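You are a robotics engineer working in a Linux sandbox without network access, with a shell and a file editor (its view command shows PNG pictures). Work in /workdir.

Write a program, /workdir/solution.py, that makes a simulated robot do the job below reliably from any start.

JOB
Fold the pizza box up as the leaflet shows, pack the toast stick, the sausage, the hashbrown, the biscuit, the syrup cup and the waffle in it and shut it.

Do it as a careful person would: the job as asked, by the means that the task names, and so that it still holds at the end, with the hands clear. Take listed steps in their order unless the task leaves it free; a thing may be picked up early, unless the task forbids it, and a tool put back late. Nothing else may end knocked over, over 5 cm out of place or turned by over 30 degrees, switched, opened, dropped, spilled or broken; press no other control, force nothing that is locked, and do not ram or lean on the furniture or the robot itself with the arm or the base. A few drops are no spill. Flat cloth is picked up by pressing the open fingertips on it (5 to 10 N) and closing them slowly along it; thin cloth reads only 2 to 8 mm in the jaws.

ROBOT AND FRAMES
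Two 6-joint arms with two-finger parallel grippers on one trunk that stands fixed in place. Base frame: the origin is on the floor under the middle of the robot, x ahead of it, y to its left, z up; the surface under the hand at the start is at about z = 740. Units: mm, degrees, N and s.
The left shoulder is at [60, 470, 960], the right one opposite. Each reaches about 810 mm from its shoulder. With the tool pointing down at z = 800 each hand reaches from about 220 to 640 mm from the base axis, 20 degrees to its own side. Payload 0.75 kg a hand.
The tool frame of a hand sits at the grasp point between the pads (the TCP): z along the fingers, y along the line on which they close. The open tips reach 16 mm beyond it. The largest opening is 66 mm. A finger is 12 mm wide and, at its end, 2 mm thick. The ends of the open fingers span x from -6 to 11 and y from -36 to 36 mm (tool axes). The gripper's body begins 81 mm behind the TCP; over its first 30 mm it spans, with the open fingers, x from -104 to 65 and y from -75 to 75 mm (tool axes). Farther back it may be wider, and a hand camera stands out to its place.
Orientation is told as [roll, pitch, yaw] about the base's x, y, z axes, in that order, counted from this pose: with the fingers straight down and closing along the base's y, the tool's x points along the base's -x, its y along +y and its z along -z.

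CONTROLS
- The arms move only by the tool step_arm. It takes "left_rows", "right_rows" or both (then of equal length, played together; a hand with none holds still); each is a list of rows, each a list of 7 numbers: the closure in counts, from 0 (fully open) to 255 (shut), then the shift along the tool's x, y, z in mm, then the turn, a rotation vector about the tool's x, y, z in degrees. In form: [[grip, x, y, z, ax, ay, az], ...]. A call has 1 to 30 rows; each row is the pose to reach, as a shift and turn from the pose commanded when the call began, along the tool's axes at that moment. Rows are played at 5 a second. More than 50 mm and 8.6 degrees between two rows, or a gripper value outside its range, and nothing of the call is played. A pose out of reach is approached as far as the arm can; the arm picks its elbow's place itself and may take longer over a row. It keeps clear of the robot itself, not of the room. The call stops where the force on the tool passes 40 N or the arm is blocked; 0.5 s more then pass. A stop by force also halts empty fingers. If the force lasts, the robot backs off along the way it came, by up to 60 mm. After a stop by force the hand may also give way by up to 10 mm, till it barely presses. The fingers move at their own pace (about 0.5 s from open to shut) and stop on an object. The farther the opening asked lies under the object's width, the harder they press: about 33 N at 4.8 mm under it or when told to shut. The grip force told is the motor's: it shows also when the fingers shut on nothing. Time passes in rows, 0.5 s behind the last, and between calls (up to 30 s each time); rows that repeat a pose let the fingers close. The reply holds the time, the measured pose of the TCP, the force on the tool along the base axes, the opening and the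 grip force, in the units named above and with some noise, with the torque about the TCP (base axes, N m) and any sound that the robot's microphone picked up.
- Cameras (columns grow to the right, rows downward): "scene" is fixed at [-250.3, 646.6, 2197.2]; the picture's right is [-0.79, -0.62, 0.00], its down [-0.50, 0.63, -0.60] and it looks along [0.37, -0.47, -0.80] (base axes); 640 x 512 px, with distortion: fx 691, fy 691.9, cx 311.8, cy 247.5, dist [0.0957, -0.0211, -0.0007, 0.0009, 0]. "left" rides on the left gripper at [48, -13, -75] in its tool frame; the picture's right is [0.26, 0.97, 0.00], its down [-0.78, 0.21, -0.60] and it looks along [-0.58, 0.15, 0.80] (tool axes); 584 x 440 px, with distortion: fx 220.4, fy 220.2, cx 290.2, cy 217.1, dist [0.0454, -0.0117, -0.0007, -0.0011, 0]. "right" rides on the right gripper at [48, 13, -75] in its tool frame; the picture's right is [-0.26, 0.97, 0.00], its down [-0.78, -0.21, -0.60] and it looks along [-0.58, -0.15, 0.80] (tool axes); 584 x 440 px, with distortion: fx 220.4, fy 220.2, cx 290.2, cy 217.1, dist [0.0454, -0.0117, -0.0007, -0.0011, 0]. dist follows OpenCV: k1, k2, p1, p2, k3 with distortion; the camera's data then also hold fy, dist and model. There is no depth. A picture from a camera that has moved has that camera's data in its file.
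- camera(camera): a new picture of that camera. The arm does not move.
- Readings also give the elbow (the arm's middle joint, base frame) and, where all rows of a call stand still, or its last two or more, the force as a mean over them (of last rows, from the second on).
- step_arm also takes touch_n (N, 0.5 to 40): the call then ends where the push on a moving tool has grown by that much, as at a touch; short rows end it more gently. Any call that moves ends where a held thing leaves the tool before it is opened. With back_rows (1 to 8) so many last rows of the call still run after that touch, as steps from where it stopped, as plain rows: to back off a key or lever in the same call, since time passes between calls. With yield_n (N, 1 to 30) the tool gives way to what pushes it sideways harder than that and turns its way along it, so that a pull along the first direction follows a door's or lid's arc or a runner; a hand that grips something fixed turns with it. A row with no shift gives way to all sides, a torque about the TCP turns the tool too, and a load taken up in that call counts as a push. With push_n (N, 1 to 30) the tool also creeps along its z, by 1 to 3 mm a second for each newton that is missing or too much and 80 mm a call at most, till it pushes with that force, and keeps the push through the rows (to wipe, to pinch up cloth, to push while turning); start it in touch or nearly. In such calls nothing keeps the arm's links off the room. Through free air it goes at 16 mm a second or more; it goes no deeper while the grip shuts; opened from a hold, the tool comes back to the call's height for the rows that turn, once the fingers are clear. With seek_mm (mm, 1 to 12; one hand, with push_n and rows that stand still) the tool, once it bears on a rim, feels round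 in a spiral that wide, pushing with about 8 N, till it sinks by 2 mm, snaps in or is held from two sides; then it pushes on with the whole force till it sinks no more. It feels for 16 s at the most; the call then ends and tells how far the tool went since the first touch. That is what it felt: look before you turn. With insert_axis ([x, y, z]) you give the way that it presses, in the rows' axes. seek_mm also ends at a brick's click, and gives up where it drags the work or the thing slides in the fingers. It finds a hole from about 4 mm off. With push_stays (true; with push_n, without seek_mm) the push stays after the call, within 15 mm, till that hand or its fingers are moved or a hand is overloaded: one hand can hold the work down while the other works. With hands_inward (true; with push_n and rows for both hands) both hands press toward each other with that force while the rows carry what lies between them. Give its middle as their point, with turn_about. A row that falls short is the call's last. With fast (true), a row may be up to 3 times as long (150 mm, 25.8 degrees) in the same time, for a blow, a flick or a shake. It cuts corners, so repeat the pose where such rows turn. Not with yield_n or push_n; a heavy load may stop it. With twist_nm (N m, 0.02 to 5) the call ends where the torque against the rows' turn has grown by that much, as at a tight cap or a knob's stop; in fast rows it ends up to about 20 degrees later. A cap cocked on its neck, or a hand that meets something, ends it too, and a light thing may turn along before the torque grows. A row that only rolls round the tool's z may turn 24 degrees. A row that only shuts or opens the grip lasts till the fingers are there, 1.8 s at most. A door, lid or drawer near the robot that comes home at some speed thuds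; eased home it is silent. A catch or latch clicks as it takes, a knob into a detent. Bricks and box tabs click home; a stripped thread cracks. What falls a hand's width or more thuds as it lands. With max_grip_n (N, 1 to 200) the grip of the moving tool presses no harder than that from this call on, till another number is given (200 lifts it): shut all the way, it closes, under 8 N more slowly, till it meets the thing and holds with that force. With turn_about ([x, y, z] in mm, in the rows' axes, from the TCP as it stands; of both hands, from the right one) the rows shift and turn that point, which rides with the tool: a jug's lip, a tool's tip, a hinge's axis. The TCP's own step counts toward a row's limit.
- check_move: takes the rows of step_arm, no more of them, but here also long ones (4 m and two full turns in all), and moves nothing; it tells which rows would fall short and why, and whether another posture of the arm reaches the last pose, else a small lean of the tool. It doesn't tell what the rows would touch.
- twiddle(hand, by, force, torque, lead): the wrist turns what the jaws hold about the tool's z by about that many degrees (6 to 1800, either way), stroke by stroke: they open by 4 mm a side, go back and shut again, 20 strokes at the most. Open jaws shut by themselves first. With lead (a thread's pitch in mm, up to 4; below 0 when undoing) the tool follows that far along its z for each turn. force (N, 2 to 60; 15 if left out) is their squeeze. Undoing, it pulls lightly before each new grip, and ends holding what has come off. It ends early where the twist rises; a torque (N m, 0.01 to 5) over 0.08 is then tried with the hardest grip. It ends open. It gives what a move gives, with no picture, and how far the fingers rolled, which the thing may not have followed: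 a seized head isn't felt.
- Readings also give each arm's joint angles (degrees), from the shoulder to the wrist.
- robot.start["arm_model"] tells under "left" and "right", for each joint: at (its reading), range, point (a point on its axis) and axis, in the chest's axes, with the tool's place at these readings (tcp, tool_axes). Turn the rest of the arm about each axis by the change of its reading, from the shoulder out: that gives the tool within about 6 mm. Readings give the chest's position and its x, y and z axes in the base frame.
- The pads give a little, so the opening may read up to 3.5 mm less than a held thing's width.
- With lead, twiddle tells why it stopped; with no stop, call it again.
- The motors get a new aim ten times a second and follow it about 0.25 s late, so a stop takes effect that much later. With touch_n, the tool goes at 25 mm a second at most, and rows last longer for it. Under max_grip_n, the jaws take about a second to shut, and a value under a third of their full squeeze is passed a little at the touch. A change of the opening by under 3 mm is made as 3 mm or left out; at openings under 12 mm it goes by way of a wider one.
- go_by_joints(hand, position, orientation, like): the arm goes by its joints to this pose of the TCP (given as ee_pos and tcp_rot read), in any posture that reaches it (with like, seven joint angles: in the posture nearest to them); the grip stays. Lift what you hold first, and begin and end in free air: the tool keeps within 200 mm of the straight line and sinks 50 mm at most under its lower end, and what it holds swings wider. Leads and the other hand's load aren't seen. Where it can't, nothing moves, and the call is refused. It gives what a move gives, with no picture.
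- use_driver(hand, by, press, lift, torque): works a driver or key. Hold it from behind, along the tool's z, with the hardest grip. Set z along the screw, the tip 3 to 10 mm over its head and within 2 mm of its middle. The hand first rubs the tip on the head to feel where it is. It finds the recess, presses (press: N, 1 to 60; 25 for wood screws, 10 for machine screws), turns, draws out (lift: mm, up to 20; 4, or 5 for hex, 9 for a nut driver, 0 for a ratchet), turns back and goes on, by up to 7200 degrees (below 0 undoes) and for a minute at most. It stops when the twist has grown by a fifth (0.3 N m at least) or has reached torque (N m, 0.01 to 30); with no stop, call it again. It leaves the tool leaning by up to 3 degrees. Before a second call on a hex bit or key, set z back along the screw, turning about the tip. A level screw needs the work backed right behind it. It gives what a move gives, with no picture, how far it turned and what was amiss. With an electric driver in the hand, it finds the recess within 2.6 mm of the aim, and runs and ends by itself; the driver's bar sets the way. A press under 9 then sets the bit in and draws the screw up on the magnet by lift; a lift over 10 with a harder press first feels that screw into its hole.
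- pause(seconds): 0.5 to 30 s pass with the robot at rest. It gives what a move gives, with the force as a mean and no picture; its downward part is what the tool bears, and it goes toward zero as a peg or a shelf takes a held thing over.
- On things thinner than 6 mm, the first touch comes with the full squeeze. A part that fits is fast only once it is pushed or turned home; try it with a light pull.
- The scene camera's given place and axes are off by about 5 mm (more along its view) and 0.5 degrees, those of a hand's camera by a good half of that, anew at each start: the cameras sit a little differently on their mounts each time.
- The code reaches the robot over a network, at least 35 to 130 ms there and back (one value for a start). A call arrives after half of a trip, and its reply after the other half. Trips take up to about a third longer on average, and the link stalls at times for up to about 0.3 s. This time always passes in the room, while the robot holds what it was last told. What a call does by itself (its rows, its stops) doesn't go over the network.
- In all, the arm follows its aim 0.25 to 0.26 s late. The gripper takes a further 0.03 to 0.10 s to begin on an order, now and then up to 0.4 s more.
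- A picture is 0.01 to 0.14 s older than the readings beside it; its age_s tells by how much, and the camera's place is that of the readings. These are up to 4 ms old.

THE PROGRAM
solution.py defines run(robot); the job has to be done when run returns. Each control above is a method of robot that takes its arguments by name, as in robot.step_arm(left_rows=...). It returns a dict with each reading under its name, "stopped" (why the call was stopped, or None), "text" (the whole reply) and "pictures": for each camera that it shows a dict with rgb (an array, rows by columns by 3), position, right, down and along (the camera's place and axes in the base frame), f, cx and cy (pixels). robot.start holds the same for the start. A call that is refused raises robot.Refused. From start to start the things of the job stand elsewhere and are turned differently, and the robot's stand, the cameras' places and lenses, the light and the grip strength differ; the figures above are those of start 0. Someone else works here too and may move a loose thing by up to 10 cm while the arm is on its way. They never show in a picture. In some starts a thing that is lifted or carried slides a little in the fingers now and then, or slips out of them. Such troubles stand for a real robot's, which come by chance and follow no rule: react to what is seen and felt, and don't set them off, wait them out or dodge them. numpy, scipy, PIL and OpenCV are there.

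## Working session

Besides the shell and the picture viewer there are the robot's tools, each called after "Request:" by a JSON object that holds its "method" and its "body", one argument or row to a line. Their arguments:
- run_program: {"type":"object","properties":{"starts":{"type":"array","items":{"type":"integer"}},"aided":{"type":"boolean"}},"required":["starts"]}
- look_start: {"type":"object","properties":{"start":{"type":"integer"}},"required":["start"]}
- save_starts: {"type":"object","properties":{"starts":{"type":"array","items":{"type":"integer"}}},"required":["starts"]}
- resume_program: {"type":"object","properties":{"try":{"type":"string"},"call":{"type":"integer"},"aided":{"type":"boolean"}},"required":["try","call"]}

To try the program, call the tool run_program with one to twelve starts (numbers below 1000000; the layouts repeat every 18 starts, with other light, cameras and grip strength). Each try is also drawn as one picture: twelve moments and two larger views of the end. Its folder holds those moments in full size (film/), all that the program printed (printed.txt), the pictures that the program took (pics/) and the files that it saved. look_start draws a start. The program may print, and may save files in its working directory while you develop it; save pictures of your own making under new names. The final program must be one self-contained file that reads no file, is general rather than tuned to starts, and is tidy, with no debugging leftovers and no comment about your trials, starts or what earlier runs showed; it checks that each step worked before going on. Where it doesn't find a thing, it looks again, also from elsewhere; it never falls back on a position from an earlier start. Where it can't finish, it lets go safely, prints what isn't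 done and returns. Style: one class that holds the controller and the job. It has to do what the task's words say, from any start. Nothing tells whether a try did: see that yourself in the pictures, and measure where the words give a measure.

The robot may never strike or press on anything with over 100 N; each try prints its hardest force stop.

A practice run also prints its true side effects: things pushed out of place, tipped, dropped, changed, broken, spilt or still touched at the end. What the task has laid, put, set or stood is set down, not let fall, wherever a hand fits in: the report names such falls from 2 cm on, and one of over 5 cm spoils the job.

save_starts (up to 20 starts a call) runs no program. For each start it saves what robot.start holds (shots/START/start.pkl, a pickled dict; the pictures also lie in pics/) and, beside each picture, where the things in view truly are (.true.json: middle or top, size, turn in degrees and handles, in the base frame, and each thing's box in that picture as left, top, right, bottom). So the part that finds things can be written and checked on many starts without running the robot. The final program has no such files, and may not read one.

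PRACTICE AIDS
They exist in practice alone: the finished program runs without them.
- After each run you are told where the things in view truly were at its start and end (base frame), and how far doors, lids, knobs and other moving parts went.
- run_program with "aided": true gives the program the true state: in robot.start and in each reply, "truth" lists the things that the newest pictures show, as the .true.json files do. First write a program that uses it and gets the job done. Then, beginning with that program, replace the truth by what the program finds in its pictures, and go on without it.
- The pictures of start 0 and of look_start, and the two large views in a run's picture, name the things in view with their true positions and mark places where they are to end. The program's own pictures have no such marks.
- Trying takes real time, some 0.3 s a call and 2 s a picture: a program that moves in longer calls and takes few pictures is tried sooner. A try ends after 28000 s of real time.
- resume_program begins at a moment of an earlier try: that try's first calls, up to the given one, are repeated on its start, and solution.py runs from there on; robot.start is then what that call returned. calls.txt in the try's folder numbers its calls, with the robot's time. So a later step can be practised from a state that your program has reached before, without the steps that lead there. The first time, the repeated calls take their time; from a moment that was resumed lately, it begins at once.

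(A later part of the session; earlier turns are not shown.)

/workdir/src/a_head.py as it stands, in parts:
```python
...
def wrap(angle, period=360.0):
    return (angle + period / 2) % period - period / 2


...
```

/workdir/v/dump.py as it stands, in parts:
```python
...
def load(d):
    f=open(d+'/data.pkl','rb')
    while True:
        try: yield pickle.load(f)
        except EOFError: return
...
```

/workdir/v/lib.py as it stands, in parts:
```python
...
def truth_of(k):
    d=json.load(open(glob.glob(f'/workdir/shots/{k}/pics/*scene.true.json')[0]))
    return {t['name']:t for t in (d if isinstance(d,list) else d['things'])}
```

```bash
cd /workdir && cat src/d_fold.py
```

```text
    # ------------------------------------------------------------------ folding

    def opening(self, hand="right"):
        return self.reading[hand + "_width"]

    def fingertips(self, hand, sense):
        """Where the pinning fingertip and the working one are."""
        tip, tool = self.pose(hand)
        half = tool[:, 1] * sense * self.opening(hand) / 2
        return tip - half, tip + half

    @staticmethod
    def spanning(pinning, working, down, sense):
        """The pose and opening with the fingertips at two points and the fingers about along `down`."""
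        across = unit(working - pinning)
        along = unit(down - across * (down @ across))
        return ((pinning + working) / 2, np.array([np.cross(across * sense, along), across * sense, along]).T,
                np.linalg.norm(working - pinning))

    def crease(self, name, along):
        """A crease that lies on the table, with the hand's easiest way of standing astride it."""
        parent, (x, y), axis, _ = PANELS[name]
        y -= 3.4 * (name == "inner")
        origin, out = self.at(*vec(x, y, 0) + np.abs(axis) * along), self.way(*np.cross(Z, axis))
        tilts = (0, 10, -10, 18, -18) if self.angle(name) > FLAT else (0,)
        aside = np.cross(Z, out) * 19 * (name in ("inner", "flap"))  # centres the gripper's body between the walls
        options = [Crease(origin + aside * sense, out, sense, tilt, lean)
                   for sense in (1, -1) for tilt in tilts for lean in (STEEPEST, 36, 24)]
        return min(options, key=lambda crease: abs(crease.tilt) / 3 - 4 * crease.lean + self.strain(
            "right", [self.astride(crease, 5, CARD, lean, 50) for lean in np.linspace(-5, crease.lean, 7)]))

    @staticmethod
    def astride(crease, inset, height, lean, width):
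        """The pose with one fingertip that far inside a crease and that high, the other outside it."""
        lean = turn(np.cross(crease.out, Z) * lean)
        across, along = lean @ crease.out, lean @ turn(crease.out * crease.tilt) @ -Z
        side = np.cross(across * crease.sense, along)
        lift = TIP_THICKNESS * max(across[2], 0) + TIP_WIDTH / 2 * abs(side[2])
        return (crease.origin - crease.out * inset + Z * (height + lift) + across * width / 2,
                np.array([side, across * crease.sense, along]).T, width)

    def inset(self, crease):
        """How far inside the crease the pinning fingertip is."""
        return (crease.origin - self.fingertips("right", crease.sense)[0]) @ crease.out

    def pin(self, crease, inset):
        """Feels for the table with one fingertip and pins the card with the other; returns the lean at
        which the first just clears the table."""
        low = OPEN * np.sin(np.radians(5))
        self.press("right", self.astride(crease, inset, low, -5, OPEN), 12)
        table = self.fingertips("right", crease.sense)[1][2]
        self.bear("right", [self.astride(crease, inset, CARD, lean, OPEN) for lean in (-2.6, 0)], -Z * PIN)
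        card = self.fingertips("right", crease.sense)[0][2]
        self.tell(f"table {table - TABLE:.2f} card {card - table:.2f}")
        return np.degrees((table + 0.6 - card) / (OPEN - 4))

    def pinned(self, crease, inset, steps, push=PIN, pull=0.0, tighter=0.0, speed=7.0):
        """With one fingertip pressed on the card, goes through these leans and openings. A pull inward
        takes the squeeze off that fingertip, so that it doesn't slide."""
        self.bear("right", [(*self.astride(crease, inset, CARD, lean, width)[:2], width - tighter)
                            for lean, width in steps], -Z * push - crease.out * pull, speed)

    def follow(self, crease, inset):
        """The crease where it lies now that the card has gone along with the pinning fingertip."""
        shift = (self.fingertips("right", crease.sense)[0] + crease.out * inset - crease.origin) * [1, 1, 0]
        self.state[BOX][:2] += (crease.out * (shift @ crease.out))[:2]
        self.force["right"][:2] = self.load["right"][:2]
        return crease._replace(origin=crease.origin + shift)

    def pinch(self, crease, inset, lean, span, length):
        """Shuts the jaws from that span on; tells whether they stop at the panel's edge. A steep
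        panel doesn't stop them: it rises along the outer finger."""
        while span > inset + 0.35 * length:
            self.pinned(crease, inset, [(lean, span - 5 * (lean > 20))] * 2, PIN + 2, pull=2, tighter=10, speed=60)
            self.tell(f"pinch {span:.1f} inset {self.inset(crease):.1f}")
            if self.opening() > span - 8:
                return True
            span = self.opening() - 1
        return False

    def roll(self, crease, inset, leans, length):
        """The outer fingertip, which holds the panel's edge, lifts it as the hand rolls over the pinning one."""
        held = self.opening()
        angle = np.arccos(min((held - inset) / length, 1))
        ahead = angle + np.arcsin(inset / length * np.sin(np.radians(leans)))
        spans = held + length * (np.cos(ahead) - np.cos(angle)) - inset * (1 - np.cos(np.radians(leans)))
        self.pinned(crease, inset, zip(leans, spans), PIN + 2, pull=2, tighter=10, speed=60)
        self.peek(f"rolled {leans[-1]:.0f} {spans[-1]:.1f} inset {self.inset(crease):.1f}")

    def raise_panel(self, name, crease, length):
        """Takes a low panel's edge with one fingertip and rolls it up; one that gets steep is shut farther."""
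        angle = self.angle(name)
        inset, level = min(OPEN - 4 - length * np.cos(np.radians(angle)), 16), -1.5
        self.move("right", self.astride(crease, inset, 12, level if angle > FLAT else -5, OPEN), speed=15)
        self.settle("right")
        if angle > FLAT:
            self.press("right", self.astride(crease, inset, CARD, level, OPEN), PIN)
        else:
            level = self.pin(crease, inset)
        inset = self.inset(crease)
        self.disturb(name, min(angle + 24, 60))
        self.squeeze = 8.5
        lean, steep = level, True
        if self.pinch(crease, inset, level, inset + length * np.cos(np.radians(angle)), length):
            held, lean = self.opening(), crease.lean
            start = [level + 1, level + 3]
            if angle <= FLAT:  # the fingertip holds best at the very foot of the edge
                self.pinned(crease, inset, [(level - 0.7, held), (level - 1.2, held)], tighter=3, pull=2, speed=60)
                self.tell("seated %.2f" % np.subtract(*self.fingertips("right", crease.sense))[2])
                start = np.linspace(level - 0.8, 1, 6)
            self.roll(crease, inset, np.r_[start, np.linspace(3.5, lean, 12)], length)
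            steep = angle > 15 and not self.pinch(crease, inset, lean, self.opening() - 1, length)
        if steep and angle > 15:
            self.squeeze = 12.0
            self.pinned(crease, inset, [(max(lean, 20), inset + 6), (crease.lean, 0.67 * inset + 2)], 12,
                        tighter=6, speed=4)
            self.peek("leant")
            self.pinned(crease, inset, [(crease.lean * 0.65, inset + 12), (0, inset + 32)], 8, speed=7)
        else:
            self.pinned(crease, inset, [(max(lean - 5, level), (self.opening() + OPEN) / 2),
                                        (max(lean - 12, level), OPEN), (level, OPEN)], 11, speed=60)
        return self.follow(crease, inset)

    @staticmethod
    def reaching(inset, angle):
        """The lean and opening that put the outer fingertip on a panel that stands at that angle."""
        a, radius = np.radians(angle), 0.7 * inset
        out = inset + TIP_THICKNESS + radius * np.cos(a) + CARD / 2 * np.sin(a)
        up = radius * np.sin(a) - CARD / 2 * (1 + np.cos(a))
        return np.degrees(np.arctan2(up, out)), np.hypot(out, up) - TIP_THICKNESS

    def flatten(self, name, crease, length, last):
        """Pins the card as far inside a raised panel as the jaws span, and holds the panel bent over to an angle."""
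        inset = min(length + 4, OPEN - length * np.cos(np.radians(self.angle(name))) - 6)
        self.move("right", self.astride(crease, inset, 60, -1, OPEN), self.astride(crease, inset, 8, -1, OPEN), speed=15)
        self.settle("right")
        self.press("right", self.astride(crease, inset, CARD, -1, OPEN), PIN)
        inset = self.inset(crease)
        self.disturb(name, lasting(last, HOLD))
        sweep = [self.reaching(inset, angle) for angle in np.linspace(85, last, 7)]
        self.squeeze = 15.0
        self.pinned(crease, inset, sweep, PIN + 3, speed=6)
        self.peek(f"swept {last:.0f} inset {inset:.1f} {self.inset(crease):.1f}")
        self.call("pause", seconds=HOLD)
        self.pinned(crease, inset, sweep[-2::-1] + [(0, OPEN)], 8, speed=6)
        return self.follow(crease, inset)

    def stand_up(self, name, along):
        """Raises a flat panel and bends it over so far that it springs back to about upright."""
        length, wanted, least, last = STANDING[name.split()[-1]]
        for count in range(9):
            inset = 18 + 32 * (self.state[FOLD[name]] > 45)
            self.travel("right", *self.astride(self.crease(name, along), inset, 62, 0, OPEN),
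                        height=TABLE + (62 if count else 110))
            self.look()
            angle, crease = self.angle(name), self.crease(name, along)
            self.log("crease", name, along, crease.sense, crease.tilt, crease.lean, round(angle))
            if angle >= least:
                return
            if angle < 45:
                crease = self.raise_panel(name, crease, length)
            else:
                last = min(last + (wanted - angle) / 0.65 * (angle > 72), 178)
                crease = self.flatten(name, crease, length, last)
            inset, width = self.inset(crease), self.width["right"]
            self.move("right", self.astride(crease, inset, 8, 0, width),
                      self.astride(crease, inset + (OPEN - width) / 2, 14, 0, OPEN), speed=15)
        raise Failed(f"the {name} panel doesn't stand")

    def retreat(self, hand):
        """Stops pressing, lets go, turns the hand upright over its lower fingertip and lifts it clear."""
        self.squeeze = 200.0
        tip, tool = self.pose(hand)
        self.aim[hand], self.effort[hand], self.width[hand] = self.joints(hand), np.zeros(6), self.opening(hand)
        half = tool[:, 1] * np.copysign(0.5, tool[2, 1])
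        lower, wide = tip - half * self.opening(hand) + Z * 4, np.clip(self.opening(hand) + 15, 30, OPEN)
        upright = turn(unit(np.cross(tool[:, 2], -Z)) * max(np.degrees(np.arccos(-tool[2, 2])) - 8, 0))
        if not within_limits(inverse(hand, tip + Z * 95, upright @ tool, like=self.aim[hand]), 2):
            upright = np.eye(3)
        self.move(hand, (tip + Z, tool), (tip + Z * 2.5, tool), (tip + Z * 4, tool), (lower + half * wide, tool, wide),
                  speed=4)
        tip = lower + upright @ half * wide
        self.move(hand, (tip, upright @ tool), (tip + Z * excess(TABLE + 95 - tip[2]), upright @ tool), speed=20)

    def attempt(self, step, *arguments, tries=6):
        """Does a step; where it goes wrong, lets go, finds the box anew and tries again."""
        for count in range(tries):
            try:
                if count:
                    self.relocate()
                return step(*arguments)
            except Failed as trouble:
                self.log("RETRY", step.__name__, trouble)
                for hand in HANDS:
                    if self.pose(hand)[0][2] < TABLE + 65:
                        self.retreat(hand)
                if count == tries - 1:
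                    raise

    def fold_all(self, fold, cost, ways):
        """Folds some panels, the easiest first; a way is a panel's name and where to work on it."""
        tried = dict.fromkeys(ways, 0)

        def fold_easiest():
            left = list(tried)
            way = left[self.make_room(*[lambda spot, way=way: cost(*way, spot) + 8 * tried[way] for way in left])]
            tried[way] += 1
            fold(*way)
            return way[0]

        while tried:
            done = self.attempt(fold_easiest)
            tried = {way: count for way, count in tried.items() if way[0] != done}
            self.mark(done.replace(" ", "_"))

    def ear_cost(self, name, corner, spot):
        return self.upright_cost(spot(corner[0] * 76, corner[1] * 66), 140)

    def fold_ear(self, name, corner):
        """One fingertip pins the floor near the corner while the hand turns and shuts the ear against it."""
        s, e = corner

        def pose(heading, width, sense, height=0.0, slant=0.0):
            across = self.way(-s * np.sin(np.radians(heading)), e * np.cos(np.radians(heading)), 0.05)
            pinning = self.at(s * 76, e * 66, CARD + height)
            return self.spanning(pinning, pinning + unit(across) * width, self.way(-s * slant, 0, -1), sense)

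        sweep = ((-27, 60), (-8, 53), (14, 35), (33, 18), (52, CARD + 2))
        sense = min((1, -1), key=lambda sense: self.strain(
            "right", [pose(heading, width, sense) for heading, width in ((-58, OPEN),) + sweep]))
        self.travel("right", *pose(-58, OPEN, sense, 62))
        self.look()
        self.move("right", pose(-58, OPEN, sense, 60))
        self.settle("right")
        self.move("right", pose(-58, OPEN, sense, 8), speed=14)
        self.tell("beside ear")
        self.press("right", pose(-58, OPEN, sense), 15)
        self.tell("pinned")
        self.disturb(name, 74)
        self.hook("ear")
        self.squeeze = 20.0
        self.bear("right", [pose(heading, width, sense) for heading, width in sweep[:3]], -Z * 15)
        self.peek("ear half")
        self.bear("right", [pose(heading, width, sense) for heading, width in sweep[3:]], -Z * 15)
        self.peek("ear over")
        self.bear("right", [pose(45, 30, sense), pose(40, OPEN, sense)], -Z * 12, speed=9)
        self.peek("ear free")
        self.hook("ear end")
        self.move("right", pose(40, OPEN, sense, 10), pose(40, OPEN, sense, 70), speed=25)
        self.view((-s * 10, e * 55, 70), np.degrees(np.arctan2(e * 0.4, s)))
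        self.look()
        if self.angle(name) < 55:
            raise Failed(f"the {name} isn't folded in")
```

```bash
cd /workdir && cat src/e_walls.py src/x_job.py src/z_dev.py exp/common.py exp/e13.py exp/e15.py
```

```text
    def together(self, *steps, speed=7.0):
        """Moves both hands in step; a step gives, for each hand, a waypoint."""
        tracks = {hand: [(self.aim[hand], self.width[hand], self.force[hand])] for hand in HANDS}
        for step in steps:
            parts = {hand: self.track(hand, [step[hand]], speed, tracks[hand][-1]) for hand in HANDS}
            count = max(map(len, parts.values()))
            for hand in HANDS:
                start = tracks[hand][-1]
                tracks[hand] += self.track(hand, [step[hand]], speed, start, count)
        self.play({hand: track[1:] for hand, track in tracks.items()})

    def outside(self, y, z, lean, width, sense, slant=0.0, x=0.0):
        """The left hand's pose with its outer fingertip there, leaning out over the front wall and along it."""
        axes = turn(self.way(-lean, 0, 0)) @ turn(self.way(0, -slant, 0))
        across, along = axes @ self.way(0, 1, 0), axes @ -Z
        return (self.at(x, y, z) - across * width / 2,
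                np.array([np.cross(across * sense, along), across * sense, along]).T, width)

    def holding_floor(self, ahead=0.0, height=0.0):
        """The right hand's pose with both fingertips on the back of the floor."""
        return self.at(0, ahead - 68, CARD + 1.5 + height), self.tool((0, 0.4, -1), (-1, 0, 0)), 56.0

    # ------------------------------------------------------------------ the job

    def get_ready(self):
        """Clears the view, finds the blank and maps the table; then learns how the right hand and its camera sit."""
        first = dict(self.reading["pictures"]["scene"], name="scene")
        for hand in HANDS:
            self.anchor(hand)
        self.play({hand: self.track(hand, [(PARKED[hand], DOWN)], 45) for hand in HANDS})
        picture = self.shoot("scene")
        self.find_blank(picture)
        self.observe(picture)
        self.map_table([picture, first])
        pictures = []
        for (x, y, z), along, yaw in (((-20, -300, 130), (0, 0, -1), 10), ((-20, -200, 130), (0, -0.3, -1), 80),
                                      ((-50, -60, 130), (0.3, 0, -1), 0), ((0, -60, 130), (0, 0.3, -1), -70),
                                      ((-90, -120, 70), (0, 0, -1), 90)):
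            tip = self.at(x, y, z)
            self.travel("right", tip + X * excess(BEAM + 110 - tip[0]), self.tool(along, turn(Z * yaw) @ Y), height=0)
            pictures.append(self.shoot("right"))
        self.sight_fingers(pictures)
        for picture in pictures:
            self.observe(picture)
        self.mark("cal")

    def fold_sides(self):
        self.fold_all(self.stand_up, self.crease_cost, [(side, along) for side in SIDES for along in (-60, 0, 65)])

    def bend_inner_wall(self):
        self.fold_all(self.stand_up, self.crease_cost, [("inner", 0)])

    def fold_ears(self):
        self.fold_all(self.fold_ear, self.ear_cost, [
            (f"{side} {end} ear", (s, e)) for side, s in SIDES.items() for end, e in (("front", 1), ("back", -1))])

    def fold_wings(self):
        self.fold_all(self.stand_up, self.crease_cost,
                      [(side + " wing", along) for side in SIDES for along in (-225, -265, -305)])
        self.fold_all(self.stand_up, self.crease_cost, [("flap", 0)])

import pickle, traceback, time
PEEK = True
np.set_printoptions(suppress=True, precision=1, linewidth=220)
NAMES = {"pizza box front wall": "front", "pizza box wall top": "top", "pizza box inner wall": "inner",
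         "pizza box back wall": "back", "pizza box lid": "lid", "pizza box lid flap": "flap"}
for a_, b_ in (("left", "far"), ("right", "near")):
    NAMES.update({f"pizza box {a_} side": b_, f"pizza box {a_} front ear": b_ + " front ear",
                  f"pizza box {a_} back ear": b_ + " back ear", f"pizza box {a_} lid wing": b_ + " wing"})
SHORT = {n: "".join(w[0] for w in n.split()).upper() if " " in n else n for n in CREASES}


def overlay(job, picture, path):
    im = picture["rgb"].copy()
    k = 2
    im = cv2.resize(im, None, fx=k, fy=k, interpolation=cv2.INTER_CUBIC)
    eye, axes = job.camera_pose(picture)
    pts = job.edge_points(job.state, EDGE_PLACE + Z * 1.5)
    ah = (pts - eye) @ axes
    ok = (np.hypot(ah[:, 0], ah[:, 1]) < 1.9 * ah[:, 2]) & ~job.hidden(eye, pts, job.state)
    for u in job.project(picture, pts)[ok]:
        if np.abs(u).max() < 2000:
            cv2.circle(im, tuple(np.round((u + .5) * k - .5).astype(int)), 1, (255, 0, 0), -1)
    cv2.imwrite(path, im[..., ::-1])


class Dev(PizzaBoxJob):
    def __init__(self, robot, resume=None):
        super().__init__(robot)
        self.calls, self.truth, self.shots = 0, {}, 0
        if resume:
            marks = [pickle.load(open(path, "rb")) for path in resume]
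            self.__dict__.update(min(marks, key=lambda m: abs(m["reading"]["time_s"] - robot.start.get("time_s", 0))
                                     + np.abs(vec(*m["reading"]["right_ee_pos"]) - robot.start.get("right_ee_pos", 0)).sum()))
            self.reading = robot.start if "left_ee_pos" in robot.start else self.reading
        self.robot = robot
        self.take_truth(robot.start)
        self.logfile = open("log.txt", "w", buffering=1)

    def take_truth(self, reply):
        for t in reply.get("truth", []):
            self.truth[t["name"]] = dict(t, call=self.calls)

    def log(self, *a):
        print(f"[{self.calls} {self.reading['time_s']:.0f}s]", *a, file=self.logfile)

    def call(self, control, **arguments):
        reply = super().call(control, **arguments)
        self.calls += 1
        self.take_truth(reply)
        if control == "step_arm":
            self.datafile = getattr(self, "datafile", None) or open("data.pkl", "wb")
            pickle.dump(({k: v for k, v in reply.items() if k.startswith(("left", "right", "time"))}, arguments, dict(self.command),
                         dict(self.aim), dict(self.force), dict(self.trend), self.state[:12].copy()), self.datafile); self.datafile.flush()
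        extra = [l for l in reply["text"].split("\n") if not l.startswith(("left", "right", "chest", "time", "taken", "stops so far"))]
        if extra:
            self.log("NOTE", extra)
        return reply

    def shoot(self, name):
        picture = super().shoot(name)
        self.shots += 1
        self.last_picture = picture
        pickle.dump((picture, self.state.copy(), self.covariance.copy(), self.camera_shift, dict(self.truth), self.calls),
                    open(f"shot{self.calls:04d}.pkl", "wb"))
        return picture

    def mark(self, name):
        d = {k: v for k, v in self.__dict__.items() if k not in ("robot", "logfile", "datafile", "send", "hook", "last_picture")}
        pickle.dump(d, open(f"mark_{name}.pkl", "wb"))
        self.log("MARK", name, "call", self.calls)

    def hook(self, *a):
        pass

    def angles(self):
        return {NAMES[n]: t["now"] for n, t in self.truth.items() if n in NAMES and t["call"] == self.calls}

    def true_box(self):
        t = self.truth["pizza box"]
        return vec(*t["centre"][:2], wrap(t["yaw"] - 180))

    def tell(self, label, hand="right"):
        p, r = self.pose(hand)
        t = self.truth.get("pizza box")
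        self.log(label, "tip", self.local(p), "err", self.local(p) - self.local(forward(hand, self.aim[hand])[0]),
                 "w", self.reading[hand + "_width"], "gf", self.reading[hand + "_gripper_force"],
                 "F", vec(*self.reading[hand + "_contact_force"]) @ turn(Z * self.state[BOX][2]),
                 "box", t and (*map(int, t["centre"]), int(wrap(t["yaw"] - 180)), t["tilt"]),
                 " ".join(f"{SHORT[n]}={a:.0f}" for n, a in self.angles().items() if abs(a) > 0.7))

    def peek(self, label, camera="right"):
        if PEEK and not self.angles():
            self.snap(camera, label.replace(" ", "_"))
        self.tell(label)

    def sync(self, camera="scene"):
        """dev: take box pose and folds from the truth"""
        if camera: self.shoot(camera)
        a = self.angles()
        for n, v in a.items():
            self.state[FOLD[n]] = v
        s = self.state.copy(); s[BOX] = self.true_box()
        self.state[BOX] = s[BOX] + vec(0, -3, -0.6)
        self.log("sync", self.state[BOX], {SHORT[n]: round(v) for n, v in a.items() if abs(v) > 1})

    def seen(self, picture, fit):
        keep, self.state = self.state, fit.state
        overlay(self, picture, f"ov_{self.calls:04d}_look.png")
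        sd = np.sqrt(np.diag(fit.covariance))
        self.log("look", picture["name"], f"{fit.right}/{fit.wrong}", "d", self.state[BOX] - self.true_box() if self.truth else self.state[BOX],
                 " ".join(f"{SHORT[n]}={self.state[FOLD[n]]:.0f}~{sd[FOLD[n]]:.0f}/{self.angles().get(n, np.nan):.0f}" for n in CREASES
                          if sd[FOLD[n]] > 5 or np.sqrt(self.covariance[FOLD[n], FOLD[n]]) > 5 or abs(self.angles().get(n, self.state[FOLD[n]]) - self.state[FOLD[n]]) > 3))
        self.state = keep

    def snap(self, camera, name=None):
        picture = self.shoot(camera)
        keep = self.state.copy()
        for n, a in self.angles().items():
            self.state[FOLD[n]] = a
        overlay(self, picture, f"ov_{self.calls:04d}_{name or camera}.png")
        self.state = keep
        return picture


def run(robot):
    job = Dev(robot, RESUME)
    try:
        experiment(job)
    except Exception:
        job.log(traceback.format_exc())
        print(traceback.format_exc()[-120:])
    job.mark("end")


def slow(j, every=1):
    """dev: log every few rows"""
    def send(batch, send=j.send):
        n = send(batch[:every])
        h = next(iter(batch[0]))
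        p, r = j.pose(h); w = j.reading[h + "_width"]; t = j.truth["pizza box"]
        j.log("   row", j.local(p - r[:, 1] * w / 2), j.local(p + r[:, 1] * w / 2), "w", w, "cmd %.1f" % batch[n - 1][h][2], "gf", j.reading[h + "_gripper_force"],
              "F", vec(*j.reading[h + "_contact_force"]) @ turn(Z * j.state[BOX][2]), t["centre"], t["tilt"],
              " ".join(f"{SHORT[n]}={a:.0f}" for n, a in j.angles().items() if abs(a) > 0.7))
        return n
    j.send = send
def survey_left(j):
    d = unit((j.at(0, 100, 0) - SHOULDER["left"]) * [1, 1, 0])
    far = np.linalg.norm((j.at(0, 100, 0) - SHOULDER["left"])[:2])
    pics = []
    for back, side, lean, yaw, h in ((150, 0, 10, 0, 170), (110, 40, 30, 60, 150), (110, -60, 30, -60, 150), (50, 0, 38, -95, 130), (50, 0, 38, 95, 130)):
        r = min(far - back, 560 + 3.3 * lean)
        tip = (SHOULDER["left"] + d * r + np.cross(Z, d) * side) * [1, 1, 0] + Z * (TABLE + h)
        tool = turn(np.cross(d, Z) * lean) @ turn(Z * (np.degrees(np.arctan2(d[1], d[0])) + yaw)) @ DOWN
        j.travel("left", tip, tool, height=0)
        pics.append(j.shoot("left"))
    j.sight_fingers(pics)
    for p in pics:
        j.log("obs", j.observe(p).sum(), j.state[JOINTS["left"]], j.state[BOX], j.true_box(), j.state[WOBBLE])
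    overlay(j, pics[1], "ov_cal1.png"); overlay(j, pics[4], "ov_cal4.png")
    j.log(j.camera_shift)
def experiment(j):
    j.get_ready()
    j.fold_sides()
    def hook(name):
        if name == "ear" and not hasattr(j, "slowed"):
            j.slowed = True; slow(j, 2)
        if name == "ear end": j.__dict__.pop("send", None)
    j.hook = hook
    j.fold_ears()
    j.bend_inner_wall()
    j.fold_wings()
def experiment(j):
    name, length = "far", 53.2
    def note(label):
        if not j.angles(): j.shoot("right")
        a = j.angles().get(name, np.nan)
        p, w = j.fingertips("right", crease.sense)
        j.log(label, "a %.1f edge_z %.2f work_z %.2f pin_z %.2f" % (a, 53.2 * np.sin(np.radians(a)), w[2] - z0, p[2] - z0), "inset %.1f" % j.inset(crease),
              "w", j.opening(), "gf", j.reading["right_gripper_force"], "F", vec(*j.reading["right_contact_force"]) @ turn(Z * j.state[BOX][2]))
    for G, P, flip, yaw, tilt in TRIALS:
        inset = 9
        j.squeeze = 200.0
        c = j.crease(name, 0)
        c = c._replace(sense=c.sense * flip)
        try:
            j.travel("right", *j.astride(c, 18, 62, 0, OPEN), height=TABLE + 62)
        except Failed:
            j.log("VARIANT unreachable"); continue
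        j.forget(BOX, [5, 5, 2]); j.look()
        if j.angles()[name] > 2.5: break
        crease = j.crease(name, 0)
        crease = crease._replace(tilt=tilt, sense=c.sense, out=turn(Z * yaw) @ crease.out)
        inset -= abs(yaw) / 5
        j.move("right", j.astride(crease, inset, 12, -5, OPEN), speed=15)
        j.settle("right")
        level = j.pin(crease, inset) - 0.4
        z0 = j.fingertips("right", crease.sense)[0][2] - 3
        inset = j.inset(crease)
        j.squeeze = float(G)
        j.log("VARIANT", G, P, flip, yaw, tilt, "level %.1f" % level)
        j.pinned(crease, inset, [(level + 0.4, 66)], P, pull=2)
        j.pinned(crease, inset, [(level, length + inset)] * 2, P, pull=2, tighter=10, speed=60)
        note("pinch")
        held = j.opening()
        for leans in [np.r_[np.linspace(level + 0.3, 1, 6), 3, 5, 7], [9, 11], [13, 15], [17, 19, 21]]:
            j.pinned(crease, inset, [(l, held) for l in leans], P, pull=2, tighter=10, speed=60)
            note("lean %.1f" % leans[-1])
            if j.opening() < held - 8: break
        j.pinned(crease, inset, [(leans[-1] - 2, OPEN), (0, OPEN)], 12)
        crease = j.follow(crease, inset)
        j.move("right", j.astride(crease, inset, 10, 0, OPEN), speed=8)
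TRIALS = [(8.5, 17, 1, 0, 6), (8.5, 17, 1, 0, -6), (8.5, 17, 1, 10, 0), (8.5, 17, 1, -10, 0), (13, 26, 1, 0, 0), (8.5, 17, -1, 0, 0)]
```

```bash
cd /workdir && cat v/mock.py v/lib.py v/film.py v/rows.py v/t10.py lg1.sh; ls runs | tail -30; ls runs/050_start12 | head -80
```

```text
"""Dry run of solution.py: ideal arms, no pictures. usage: mock.py mark.pkl [seed]"""
import sys,os,types,pickle,random
os.makedirs('/tmp/mock',exist_ok=True)
mark=os.path.abspath(sys.argv[1]); os.chdir('/tmp/mock')
random.seed(int(sys.argv[2]) if len(sys.argv)>2 else 0)
exec(open('/workdir/solution.py').read())
class Mock(Dev):
    def call(self, control, **a):
        r=dict(self.reading,stopped=None,text=''); self.calls+=1
        for h in HANDS:
            if control=='step_arm' and h+'_rows' in a:
                rows=a[h+'_rows']; assert 1<=len(rows)<=30
                r['time_s']+=0.2*len(rows)+0.5
                q=self.aim[h]-self.state[JOINTS[h]]; tip,tool=forward(h,q)
                r[h+'_ee_pos']=list(tip-tool@TIP); r[h+'_tcp_rot']=list(to_rpy(tool)); r[h+'_joint angles']=list(np.insert(q,2,0))
                r[h+'_contact_force']=list(-self.force[h])
                w=OPEN*(1-rows[-1][0]/255)
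                r[h+'_width']=min(OPEN,max(w+(9 if 28<w<58 and random.random()<0.9 else 0),2.5))
        if control=='pause': r['time_s']+=a['seconds']
        self.reading=r; return r
    def look(self,camera='right'): self.covariance=np.diag(np.minimum(np.diag(self.covariance),1))
    def peek(self,*a): pass
    def tell(self,*a): pass
    def angles(self): return {}
    def snap(self,*a): pass
    def get_ready(self): pass
    def survey_left(self): pass
m=pickle.load(open(mark,'rb'))
j=Mock(types.SimpleNamespace(start=m['reading']),[mark])
try: experiment(j)
except Exception: print(traceback.format_exc()[-900:])
print('calls',j.calls,'time',round(j.reading['time_s']))
import glob,pickle,sys,json,types
exec(''.join(open(f).read()+'\n' for f in sorted(glob.glob('/workdir/src/[a-x]_*.py'))))
np.set_printoptions(suppress=True, precision=2, linewidth=200)
def job_of(start):
    return PizzaBoxJob(types.SimpleNamespace(start=start))
def shot(run, k=0):
    f=sorted(glob.glob(f'/workdir/runs/{run}/shot*.pkl'))[k] if isinstance(k,int) else f'/workdir/runs/{run}/shot{k}.pkl'
    pic,state,cov,shift,truth,calls=pickle.load(open(f,'rb'))
    j=job_of({}); j.state,j.covariance,j.camera_shift=state,cov,shift
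    return j,pic,truth
def truth_of(k):
    d=json.load(open(glob.glob(f'/workdir/shots/{k}/pics/*scene.true.json')[0]))
    return {t['name']:t for t in (d if isinstance(d,list) else d['things'])}
import sys,glob,cv2,numpy as np
# usage: film.py run-prefix  -> v/a.png from overlays or film frames; args: files substrings
d=sorted(glob.glob('/workdir/runs/'+(sys.argv[1] if sys.argv[1]!='.' else '')+'*'))[-1]
fs=[]
for k in sys.argv[2:]:
    fs+=sorted(glob.glob(f'{d}/*{k}*.png')+glob.glob(f'{d}/film/*{k}*.png')+glob.glob(f'{d}/pics/*{k}*.png'))
print(fs)
ims=[cv2.resize(cv2.imread(f),(720,545)) for f in fs]
while len(ims)%2 and len(ims)>1: ims.append(ims[0]*0)
cv2.imwrite('/workdir/v/a.png',np.vstack([np.hstack(ims[k:k+2]) for k in range(0,len(ims),2)]))
import pickle,sys,numpy as np
exec(open('/workdir/src/a_head.py').read())
np.set_printoptions(suppress=True,precision=1,linewidth=200)
run,t0,t1=sys.argv[1],float(sys.argv[2]),float(sys.argv[3]); h=sys.argv[4] if len(sys.argv)>4 else 'right'
f=open(f'/workdir/runs/{run}/data.pkl','rb')
while True:
    try: d=pickle.load(f)
    except EOFError: break
    r=d[0]
    if t0<=r['time_s']<=t1 and h+'_rows' in d[1]:
        rows=np.array(d[1][h+'_rows']); tool=from_rpy(r[h+'_tcp_rot']); tip=vec(*r[h+'_ee_pos'])+tool@TIP
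        p,R=d[2][h]; w=rows[:,1:4]@R.T+p-R@TIP+np.array([R@turn(a)@TIP for a in rows[:,4:]])
        print(r['time_s'],'read',tip,'aim',forward(h,d[3][h]-d[6][JOINTS[h]])[0],'F',r[h+'_contact_force'],'ask',d[4][h],'w',r[h+'_width'],'\n    cmd z',w[:,2])
exec(open('/workdir/v/lib.py').read())
import time
def seen(self,p,fit): print('   ',fit.right,fit.wrong,fit.state[BOX],{n:(round(fit.state[FOLD[n]]),round(fit.covariance[FOLD[n],FOLD[n]]**.5)) for n in CREASES if self.covariance[FOLD[n],FOLD[n]]>20})
PizzaBoxJob.seen=seen
for run,k,names in (('044_start2','0145',['far']),('044_start12','0090',['near']),('044_start12','0138',['near front ear']),('044_start12','0147',['near front ear']),('044_start12','0167',['far front ear']),('044_start8','0091',['near']),('044_start8','0099',['near']),('044_start8','0029',['far']),('044_start8','0093',[])):
    j,p,t=shot(run,k); print(run,k,t['pizza box']['centre'],{n[10:]:a['now'] for n,a in t.items() if abs(a.get('now',0))>3})
    for n in names: j.disturb(n,j.state[FOLD[n]])
    t0=time.time()
    try: j.observe(p)
    except Failed as e: print('    FAILED')
    print('    %.1fs'%(time.time()-t0))
#!/bin/bash
# one log: $1 run dir, $2 pattern, $3 width, $4 from call, $5 to call
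grep -v -e '^ ' /workdir/runs/$1/log.txt | awk -F'[[ ]' -v a=${4:-0} -v b=${5:-9999} '$2>=a && $2<=b' | grep -E "${2:-.}" | sed -E 's/ +/ /g; s/\[ /[/g; s/ \]/]/g; s/ ?tip \[[^]]*\]//; s/ err \[[^]]*\]//; s/, 74[12],/,/; s/, 0\)/)/; s/the commanded pose.*//; s/^\[([0-9]+) [0-9]+s\]/\1/; s/\x27//g; s/, /,/g; s/ box / /' | cut -c1-${3:-150}
038_start12
038_start8
039_start0
039_start12
039_start9
040_start0
040_start9
041_start0
041_start2
041_start7
041_start9
042_start0
043_start12
043_start2
043_start7
043_start8
044_start12
044_start2
044_start8
045_start2
046_start12
046_start2
046_start8
047_start2
048_start2
049_start2
050_start12
050_start2
050_start8
051_start2
calls.txt
data.pkl
film
film.png
log.txt
mark_cal.pkl
mark_end.pkl
mark_far.pkl
mark_far_back_ear.pkl
mark_far_front_ear.pkl
mark_far_wing.pkl
mark_flap.pkl
mark_inner.pkl
mark_near.pkl
mark_near_back_ear.pkl
mark_near_front_ear.pkl
mark_near_wing.pkl
ov_0004_look.png
ov_0015_look.png
ov_0026_look.png
ov_0028_look.png
ov_0040_look.png
ov_0053_look.png
ov_0064_look.png
ov_0077_look.png
ov_0083_look.png
ov_0085_look.png
ov_0101_look.png
ov_0113_look.png
ov_0126_look.png
ov_0138_look.png
ov_0140_look.png
ov_0163_look.png
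ov_0165_look.png
ov_0167_look.png
ov_0169_look.png
ov_0178_look.png
ov_0180_look.png
ov_0182_look.png
ov_0184_look.png
ov_0186_look.png
ov_0188_look.png
ov_0190_look.png
ov_0201_look.png
ov_0203_look.png
ov_0214_look.png
ov_0216_look.png
ov_0218_look.png
ov_0220_look.png
ov_0232_look.png
ov_0239_look.png
ov_0241_look.png
ov_0252_look.png
ov_0265_look.png
ov_0280_look.png
ov_0286_look.png
ov_0292_look.png
ov_0298_look.png
ov_0300_look.png
ov_0316_look.png
ov_0327_look.png
ov_0336_look.png
ov_0342_look.png
ov_0348_look.png
ov_0354_look.png
ov_0356_look.png
ov_0368_look.png
ov_0381_look.png
ov_0394_look.png
ov_0404_look.png
ov_0415_look.png
ov_0417_look.png
ov_0423_look.png
ov_0429_look.png
ov_0435_look.png
ov_0437_look.png
ov_0445_look.png
ov_0448_look.png
ov_0461_look.png
ov_0473_look.png
```

View /workdir/runs/050_start12/film.png

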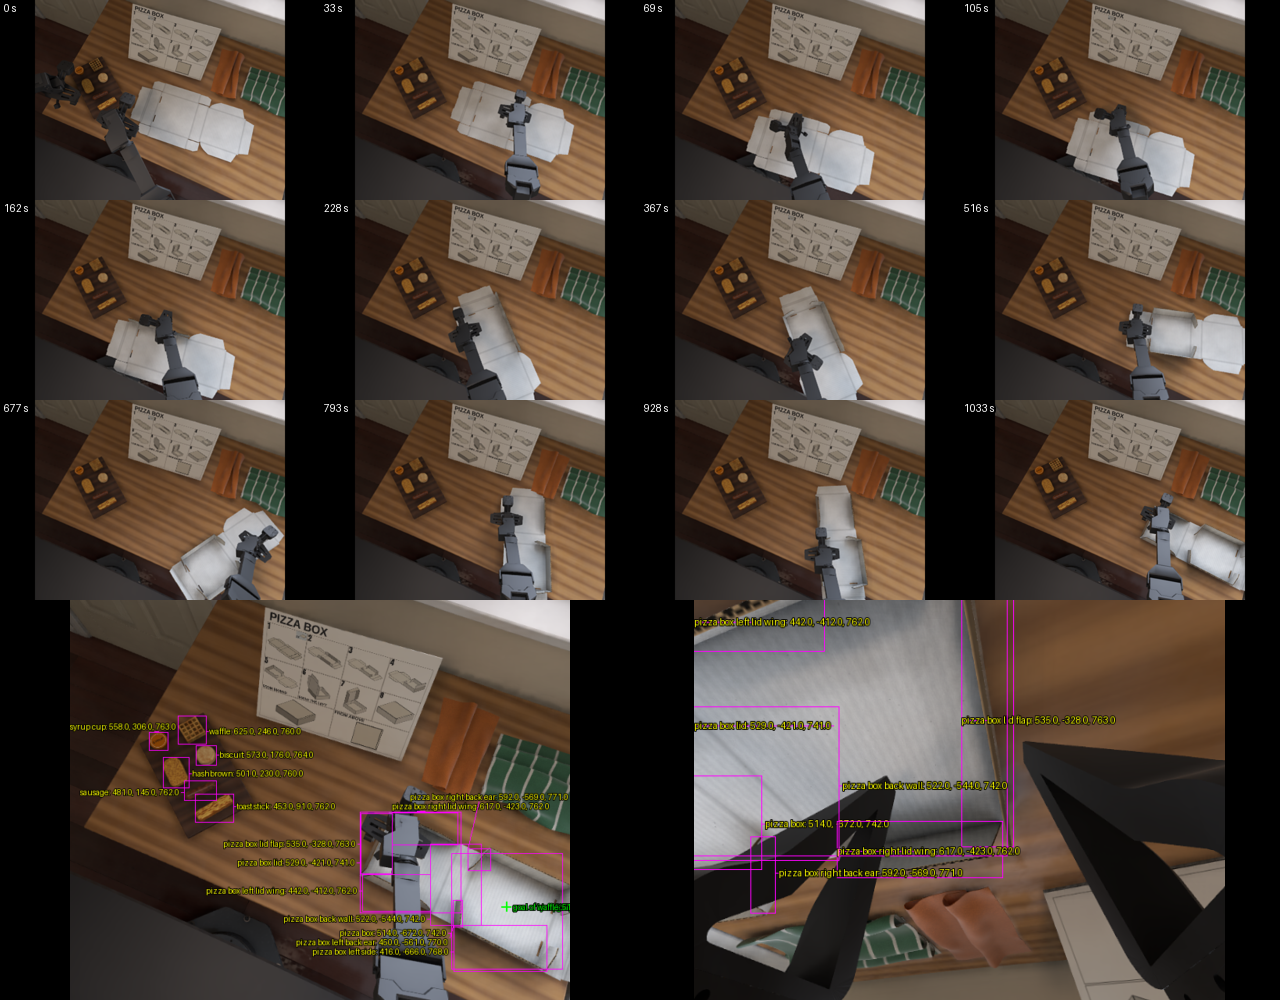

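View /workdir/start0/pics/000_scene.png

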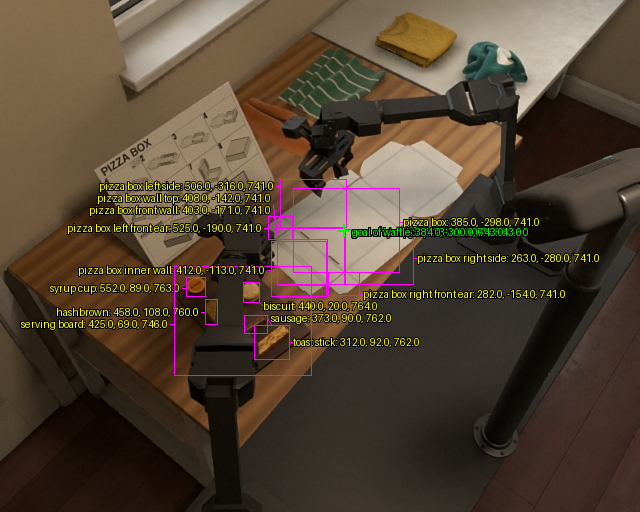

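```bash
cd /workdir && sed -n '/^def experiment/,$p' runs/034_start8/solution.py; ./lg1.sh 050_start12 'place|MARK|RETRY' 170; python3 - <<'E'
import json,glob
d=json.load(open(glob.glob('/workdir/shots/0/pics/*scene.true.json')[0]))
for t in (d if isinstance(d,list) else d['things']): print(t)
E
```

```text
def experiment(j):
    def arc(r, a):
        return 101.5 + r * np.cos(np.radians(a)), 1.5 + r * np.sin(np.radians(a))
    sense = 1
    j.travel("right", *j.holding_floor(0, 12))
    j.settle("right")
    j.press("right", j.holding_floor(), 18)
    held = j.pose("right")[0] - j.at(0, 0, 0)
    def go(label, *waypoints, speed=4, tries=1):
        for k in range(tries):
            j.state[BOX][:2] = (j.pose("right")[0] - held)[:2]
            j.move("left", *[j.outside(*w[:4], sense, w[4]) for w in waypoints[-1 if k else 0:]], speed=speed)
            j.tell(label, "left")
            if j.strive("left") < 2: break
    j.travel("left", *j.outside(190, 45, 33, OPEN, sense))
    j.settle("left")
    j.move("left", j.outside(166, 7, 33, OPEN, sense), speed=12)
    j.settle("left")
    j.press("left", j.outside(163, 1.2, 33, OPEN, sense), 6)
    j.bear("left", [j.outside(153, 1.2, 33, OPEN, sense)], -Z * 4, speed=3)
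    j.tell("touch", "left")
    for r, a in ((51, 3), (50.5, 8), (49, 16), (47, 30), (46, 45), (46, 60), (46, 72), (46, 82)):
        go("up", (*arc(r, a), 33 + 9 * (a / 90) ** 2, OPEN, 20 * a / 88))
    go("top", (102, 47, 42, OPEN, 20), tries=3)
    j.snap("right", "up_r")
    j.mark("up")
    j.squeeze = 20.0
    go("in", (102, 47, 42, 46, 20))
    go("over", (103, 36, 35, 45, 20))
    go("over", (103, 26, 28, 42, 20))
    go("over", (103, 25, 22, 34, 22), tries=2)
    j.snap("right", "over_r")
    j.mark("over")
15 MARK cal call 15
15 place [-192. 48. 0.] 58 34 now 120 room 46
26 place [0. 0. 0.] 40 40 now 40 room 41
77 MARK far call 77
77 place [120. -24. -54.] 25 0 now 580 room 44
83 place [0. 0. 0.] 1 1 now 1 room 44
138 MARK near call 138
138 place [0. 0. 0.] 0 0 now 0 room 53
163 MARK near_front_ear call 163
163 place [0. 0. 0.] 0 0 now 0 room 52
165 RETRY fold_easiest the isnt where it was
167 place [0. 0. 0.] 0 0 now 0 room 52
178 RETRY fold_easiest the far front ear isnt folded in
180 place [0. 0. 0.] 0 0 now 0 room 60
182 RETRY fold_easiest the isnt where it was
184 place [0. 0. 0.] 8 8 now 8 room 60
186 RETRY fold_easiest the isnt where it was
188 place [0. 0. 0.] 8 8 now 8 room 60
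201 MARK far_front_ear call 201
201 place [0. 0. 0.] 8 8 now 8 room 66
214 MARK far_back_ear call 214
214 place [0. 0. 0.] 16 16 now 16 room 72
216 RETRY fold_easiest the isnt where it was
218 place [0. 0. 0.] 24 24 now 24 room 70
232 MARK near_back_ear call 232
232 place [60. -192. 60.] 34 7 now 317 room 21
239 place [0. 0. 0.] 8 8 now 8 room 20
280 MARK inner call 280
280 place [-168. -48. 48.] 27 2 now 203 room 40
286 place [-24. 12. 6.] 18 1 now 35 room 43
292 place [-24. 0. 6.] 18 1 now 31 room 41
298 place [-24. 0. 6.] 18 1 now 27 room 44
336 MARK near_wing call 336
336 place [-24. -72. 48.] 31 8 now 113 room 21
342 place [-12. 84. 12.] 23 3 now 32 room 24
348 place [-24. 24. -6.] 18 1 now 20 room 20
354 place [-12. 0. 6.] 20 3 now 36 room 29
415 RETRY fold_easiest the isnt where it was
417 place [-24. 24. 6.] 26 9 now 52 room 38
423 place [-24. 12. 0.] 25 8 now 44 room 39
429 place [-24. 12. 0.] 26 9 now 47 room 42
435 place [-24. 0. 0.] 26 9 now 47 room 44
437 MARK far_wing call 437
437 place [144. -216. 60.] 45 17 now 396 room 21
445 place [0. 0. 0.] 17 17 now 17 room 22
483 MARK flap call 483
483 MARK end call 483
{'name': 'pizza box', 'centre': [385.0, -298.0, 741.0], 'size': [193.0, 203.0, 3.0], 'yaw': 172.0, 'tilt': 0, 'foot_top_z': [740.0, 743.0], 'box': [293, 188, 399, 272]}
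{'name': 'toast stick', 'centre': [312.0, 92.0, 762.0], 'size': [99.0, 27.0, 20.0], 'yaw': -100.0, 'tilt': 0, 'foot_top_z': [752.0, 772.0], 'box': [254, 325, 289, 359]}
{'name': 'pizza box inside', 'top': [384.0, -300.0, 743.0], 'size': [166.0, 166.0], 'yaw': 172.0}
{'name': 'sausage', 'centre': [373.0, 90.0, 762.0], 'size': [85.0, 20.0, 20.0], 'yaw': -105.0, 'tilt': 0, 'foot_top_z': [752.0, 772.0], 'box': [244, 315, 267, 333]}
{'name': 'hashbrown', 'centre': [458.0, 108.0, 760.0], 'size': [80.0, 48.0, 17.0], 'yaw': -14.0, 'tilt': 0, 'foot_top_z': [752.0, 769.0], 'box': [205, 299, 217, 324]}
{'name': 'biscuit', 'centre': [440.0, 20.0, 764.0], 'size': [51.0, 51.0, 24.0], 'yaw': -102.0, 'tilt': 0, 'foot_top_z': [752.0, 776.0], 'box': [243, 282, 259, 302]}
{'name': 'syrup cup', 'centre': [552.0, 89.0, 763.0], 'size': [46.0, 46.0, 22.0], 'yaw': -102.0, 'tilt': 0, 'foot_top_z': [752.0, 774.0], 'box': [186, 277, 205, 296]}
{'name': 'waffle', 'centre': [526.0, 3.0, 760.0], 'size': [55.0, 55.0, 17.0], 'yaw': -99.0, 'tilt': 0, 'foot_top_z': [752.0, 769.0]}
{'name': 'serving board', 'centre': [425.0, 69.0, 746.0], 'size': [190.0, 300.0, 12.0], 'yaw': -102.0, 'tilt': 0, 'foot_top_z': [740.0, 752.0], 'box': [174, 266, 311, 375]}
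{'name': 'pizza box front wall', 'centre': [403.0, -171.0, 741.0], 'moves': 'turns', 'axis': [0.99, -0.15, 0.0], 'pivot': [399.0, -198.0, 741.0], 'now': -0.0, 'shut_open': [90.0, 0.0], 'box': [277, 228, 344, 284]}
{'name': 'pizza box wall top', 'centre': [408.0, -142.0, 741.0], 'moves': 'turns', 'axis': [0.99, -0.15, 0.0], 'pivot': [407.0, -145.0, 741.0], 'now': -0.0, 'shut_open': [90.0, 0.0], 'box': [277, 239, 327, 285]}
{'name': 'pizza box inner wall', 'centre': [412.0, -113.0, 741.0], 'handles': [[415.0, -95.0, 741.0]], 'moves': 'turns', 'axis': [0.99, -0.15, 0.0], 'pivot': [408.0, -139.0, 741.0], 'now': 0.0, 'shut_open': [90.0, 0.0], 'box': [271, 241, 326, 296]}
{'name': 'pizza box right front ear', 'centre': [282.0, -154.0, 741.0], 'handles': [[289.0, -132.0, 741.0]], 'moves': 'turns', 'axis': [0.99, -0.15, 0.0], 'pivot': [277.0, -183.0, 741.0], 'now': -0.0, 'shut_open': [90.0, 0.0], 'box': [328, 272, 359, 295]}
{'name': 'pizza box right side', 'centre': [263.0, -280.0, 741.0], 'moves': 'turns', 'axis': [0.15, 0.99, 0.0], 'pivot': [289.0, -284.0, 741.0], 'now': 0.0, 'shut_open': [90.0, 0.0], 'box': [345, 229, 413, 284]}
{'name': 'pizza box left front ear', 'centre': [525.0, -190.0, 741.0], 'handles': [[518.0, -166.0, 741.0]], 'moves': 'turns', 'axis': [0.99, -0.15, 0.0], 'pivot': [521.0, -219.0, 741.0], 'now': -0.0, 'shut_open': [90.0, 0.0], 'box': [268, 216, 292, 239]}
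{'name': 'pizza box left side', 'centre': [506.0, -316.0, 741.0], 'moves': 'turns', 'axis': [-0.15, -0.99, 0.0], 'pivot': [480.0, -312.0, 741.0], 'now': 0.0, 'shut_open': [90.0, 0.0], 'box': [280, 179, 346, 227]}
```

```bash
cd /workdir && cat v/lay2.py v/map.py; python3 - <<'E'
exec(open('/workdir/v/lib.py').read())
for k in range(18):
    t=truth_of(k); b=t.get('serving board'); p=t['pizza box']
    print(k, 'box',p['centre'][:2],wrap(p['yaw']-180),'board',b and (b['centre'][:2],b['yaw']))
E
```

```text
import json,numpy as np,cv2
L=np.array([60,470.]);R=np.array([60,-470.])
edge=[210,178,230,190,282,194,178,190,166,186,166,274,278,298,274,170,170,278]
def rot(a): a=np.radians(a); return np.array([[np.cos(a),-np.sin(a)],[np.sin(a),np.cos(a)]])
for i in range(18):
    T={}
    for c in ('left','right','scene'):
        for t in json.load(open(f'shots/{i}/pics/000_{c}.true.json'))['things']: T[t['name']]=t
    bd=T.get('serving board') or {5:dict(centre=[405,110],yaw=-86),9:dict(centre=[345,170],yaw=-5)}[i]
    Rb=rot(bd['yaw']); cb=np.array(bd['centre'][:2],float)
    def dist(p):
        q=np.abs((p-cb)@Rb)-[95,150]; return np.hypot(*np.maximum(q,0).T)
    s=f"{i:2d}"
    for front,hw,gap in ((214,95,35),(161,98,35),(103,100,35),(103,100,10)):
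        best=None
        for yaw in range(-40,41,5):
            Ry=rot(yaw)
            fr=np.c_[np.linspace(-hw,hw,9),np.full(9,front)]@Ry.T
            body=np.array([[-100,100],[-100,-100],[-136,-323],[-87,-391]])@Ry.T if front>110 or gap>10 else np.array([[-100,100],[-100,-100]])@Ry.T
            for x in range(250,520,10):
                if (x+body[:,0]).min()<max(190,edge[i]-30) or x<edge[i]+85: continue
                for y in range(-450,200,5):
                    if dist(fr+[x,y]).min()<gap: break
                    d=np.hypot(*(Ry@[0,101.5]+[x,y]-L))
                    if best is None or d<best[0]: best=(d,x,y,yaw,np.hypot(*(Ry@[0,-101.5]+[x,y]-R)))
        s+=" | dL %.0f at %d,%d,%d dRback %.0f"%best
    print(s)
import sys,numpy as np
sys.path.insert(0,'/workdir')
import solution as S
from solution import *
J=S.PizzaBoxJob
def cost(poses):
    q=None; worst=0; info=None; qs=[]
    for tip,tool,_ in poses:
        q=inverse('right',tip,tool,like=q)
        if not within_limits(q,4): return 999
        qs.append(q)
    qs=np.array(qs); room=np.minimum(qs-JOINT_LOW,JOINT_HIGH-qs)
    return (np.maximum(20-room,0).sum(1)+2*np.maximum(20-abs(qs[:,4]),0)).max()
print('phi  '+' '.join(f'{r:6d}' for r in range(160,620,40)))
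for phi in range(0,181,15):
    s=f'{phi:4d} '
    for rho in range(160,620,40):
        o=vec(60+rho*np.cos(.3),-470+rho*np.sin(.3),740); out=turn(Z*(phi+17.2))@X
        best=min((cost([J.astride(Crease(o,out,se,t),5,3,l,50) for l in (-5,10,20,28,36,47)])+abs(t)/3,t) for se in (1,-1) for t in (0,10,-10,18,-18))
        s+=' %3d/%2d'%(best[0],abs(best[1])) if best[0]<900 else '      -'
    print(s)
0 box [385.0, -298.0] -8.0 board ([425.0, 69.0], -102.0)
1 box [410.0, -128.0] -27.0 board ([377.0, 302.0], 3.0)
2 box [432.0, -237.0] -14.0 board ([451.0, 101.0], 69.0)
3 box [350.0, -251.0] 13.0 board ([377.0, 187.0], -39.0)
4 box [517.0, -284.0] -18.0 board ([491.0, 166.0], 170.0)
5 box [422.0, -227.0] 8.0 board None
6 box [407.0, -210.0] 2.0 board ([381.0, 177.0], -165.0)
7 box [388.0, -264.0] 11.0 board ([398.0, 154.0], -78.0)
8 box [347.0, -325.0] 14.0 board ([371.0, 76.0], -26.0)
9 box [427.0, -320.0] -23.0 board None
10 box [387.0, -380.0] -25.0 board ([411.0, 119.0], -105.0)
11 box [486.0, -276.0] -14.0 board ([472.0, 141.0], -178.0)
12 box [543.0, -251.0] 5.0 board ([522.0, 183.0], -37.0)
13 box [503.0, -320.0] -25.0 board ([512.0, 125.0], 17.0)
14 box [505.0, -281.0] -23.0 board ([503.0, 142.0], -39.0)
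15 box [427.0, -373.0] -28.0 board ([406.0, 15.0], 65.0)
16 box [391.0, -163.0] -34.0 board ([406.0, 218.0], 24.0)
17 box [490.0, -241.0] -12.0 board ([513.0, 238.0], -78.0)
```

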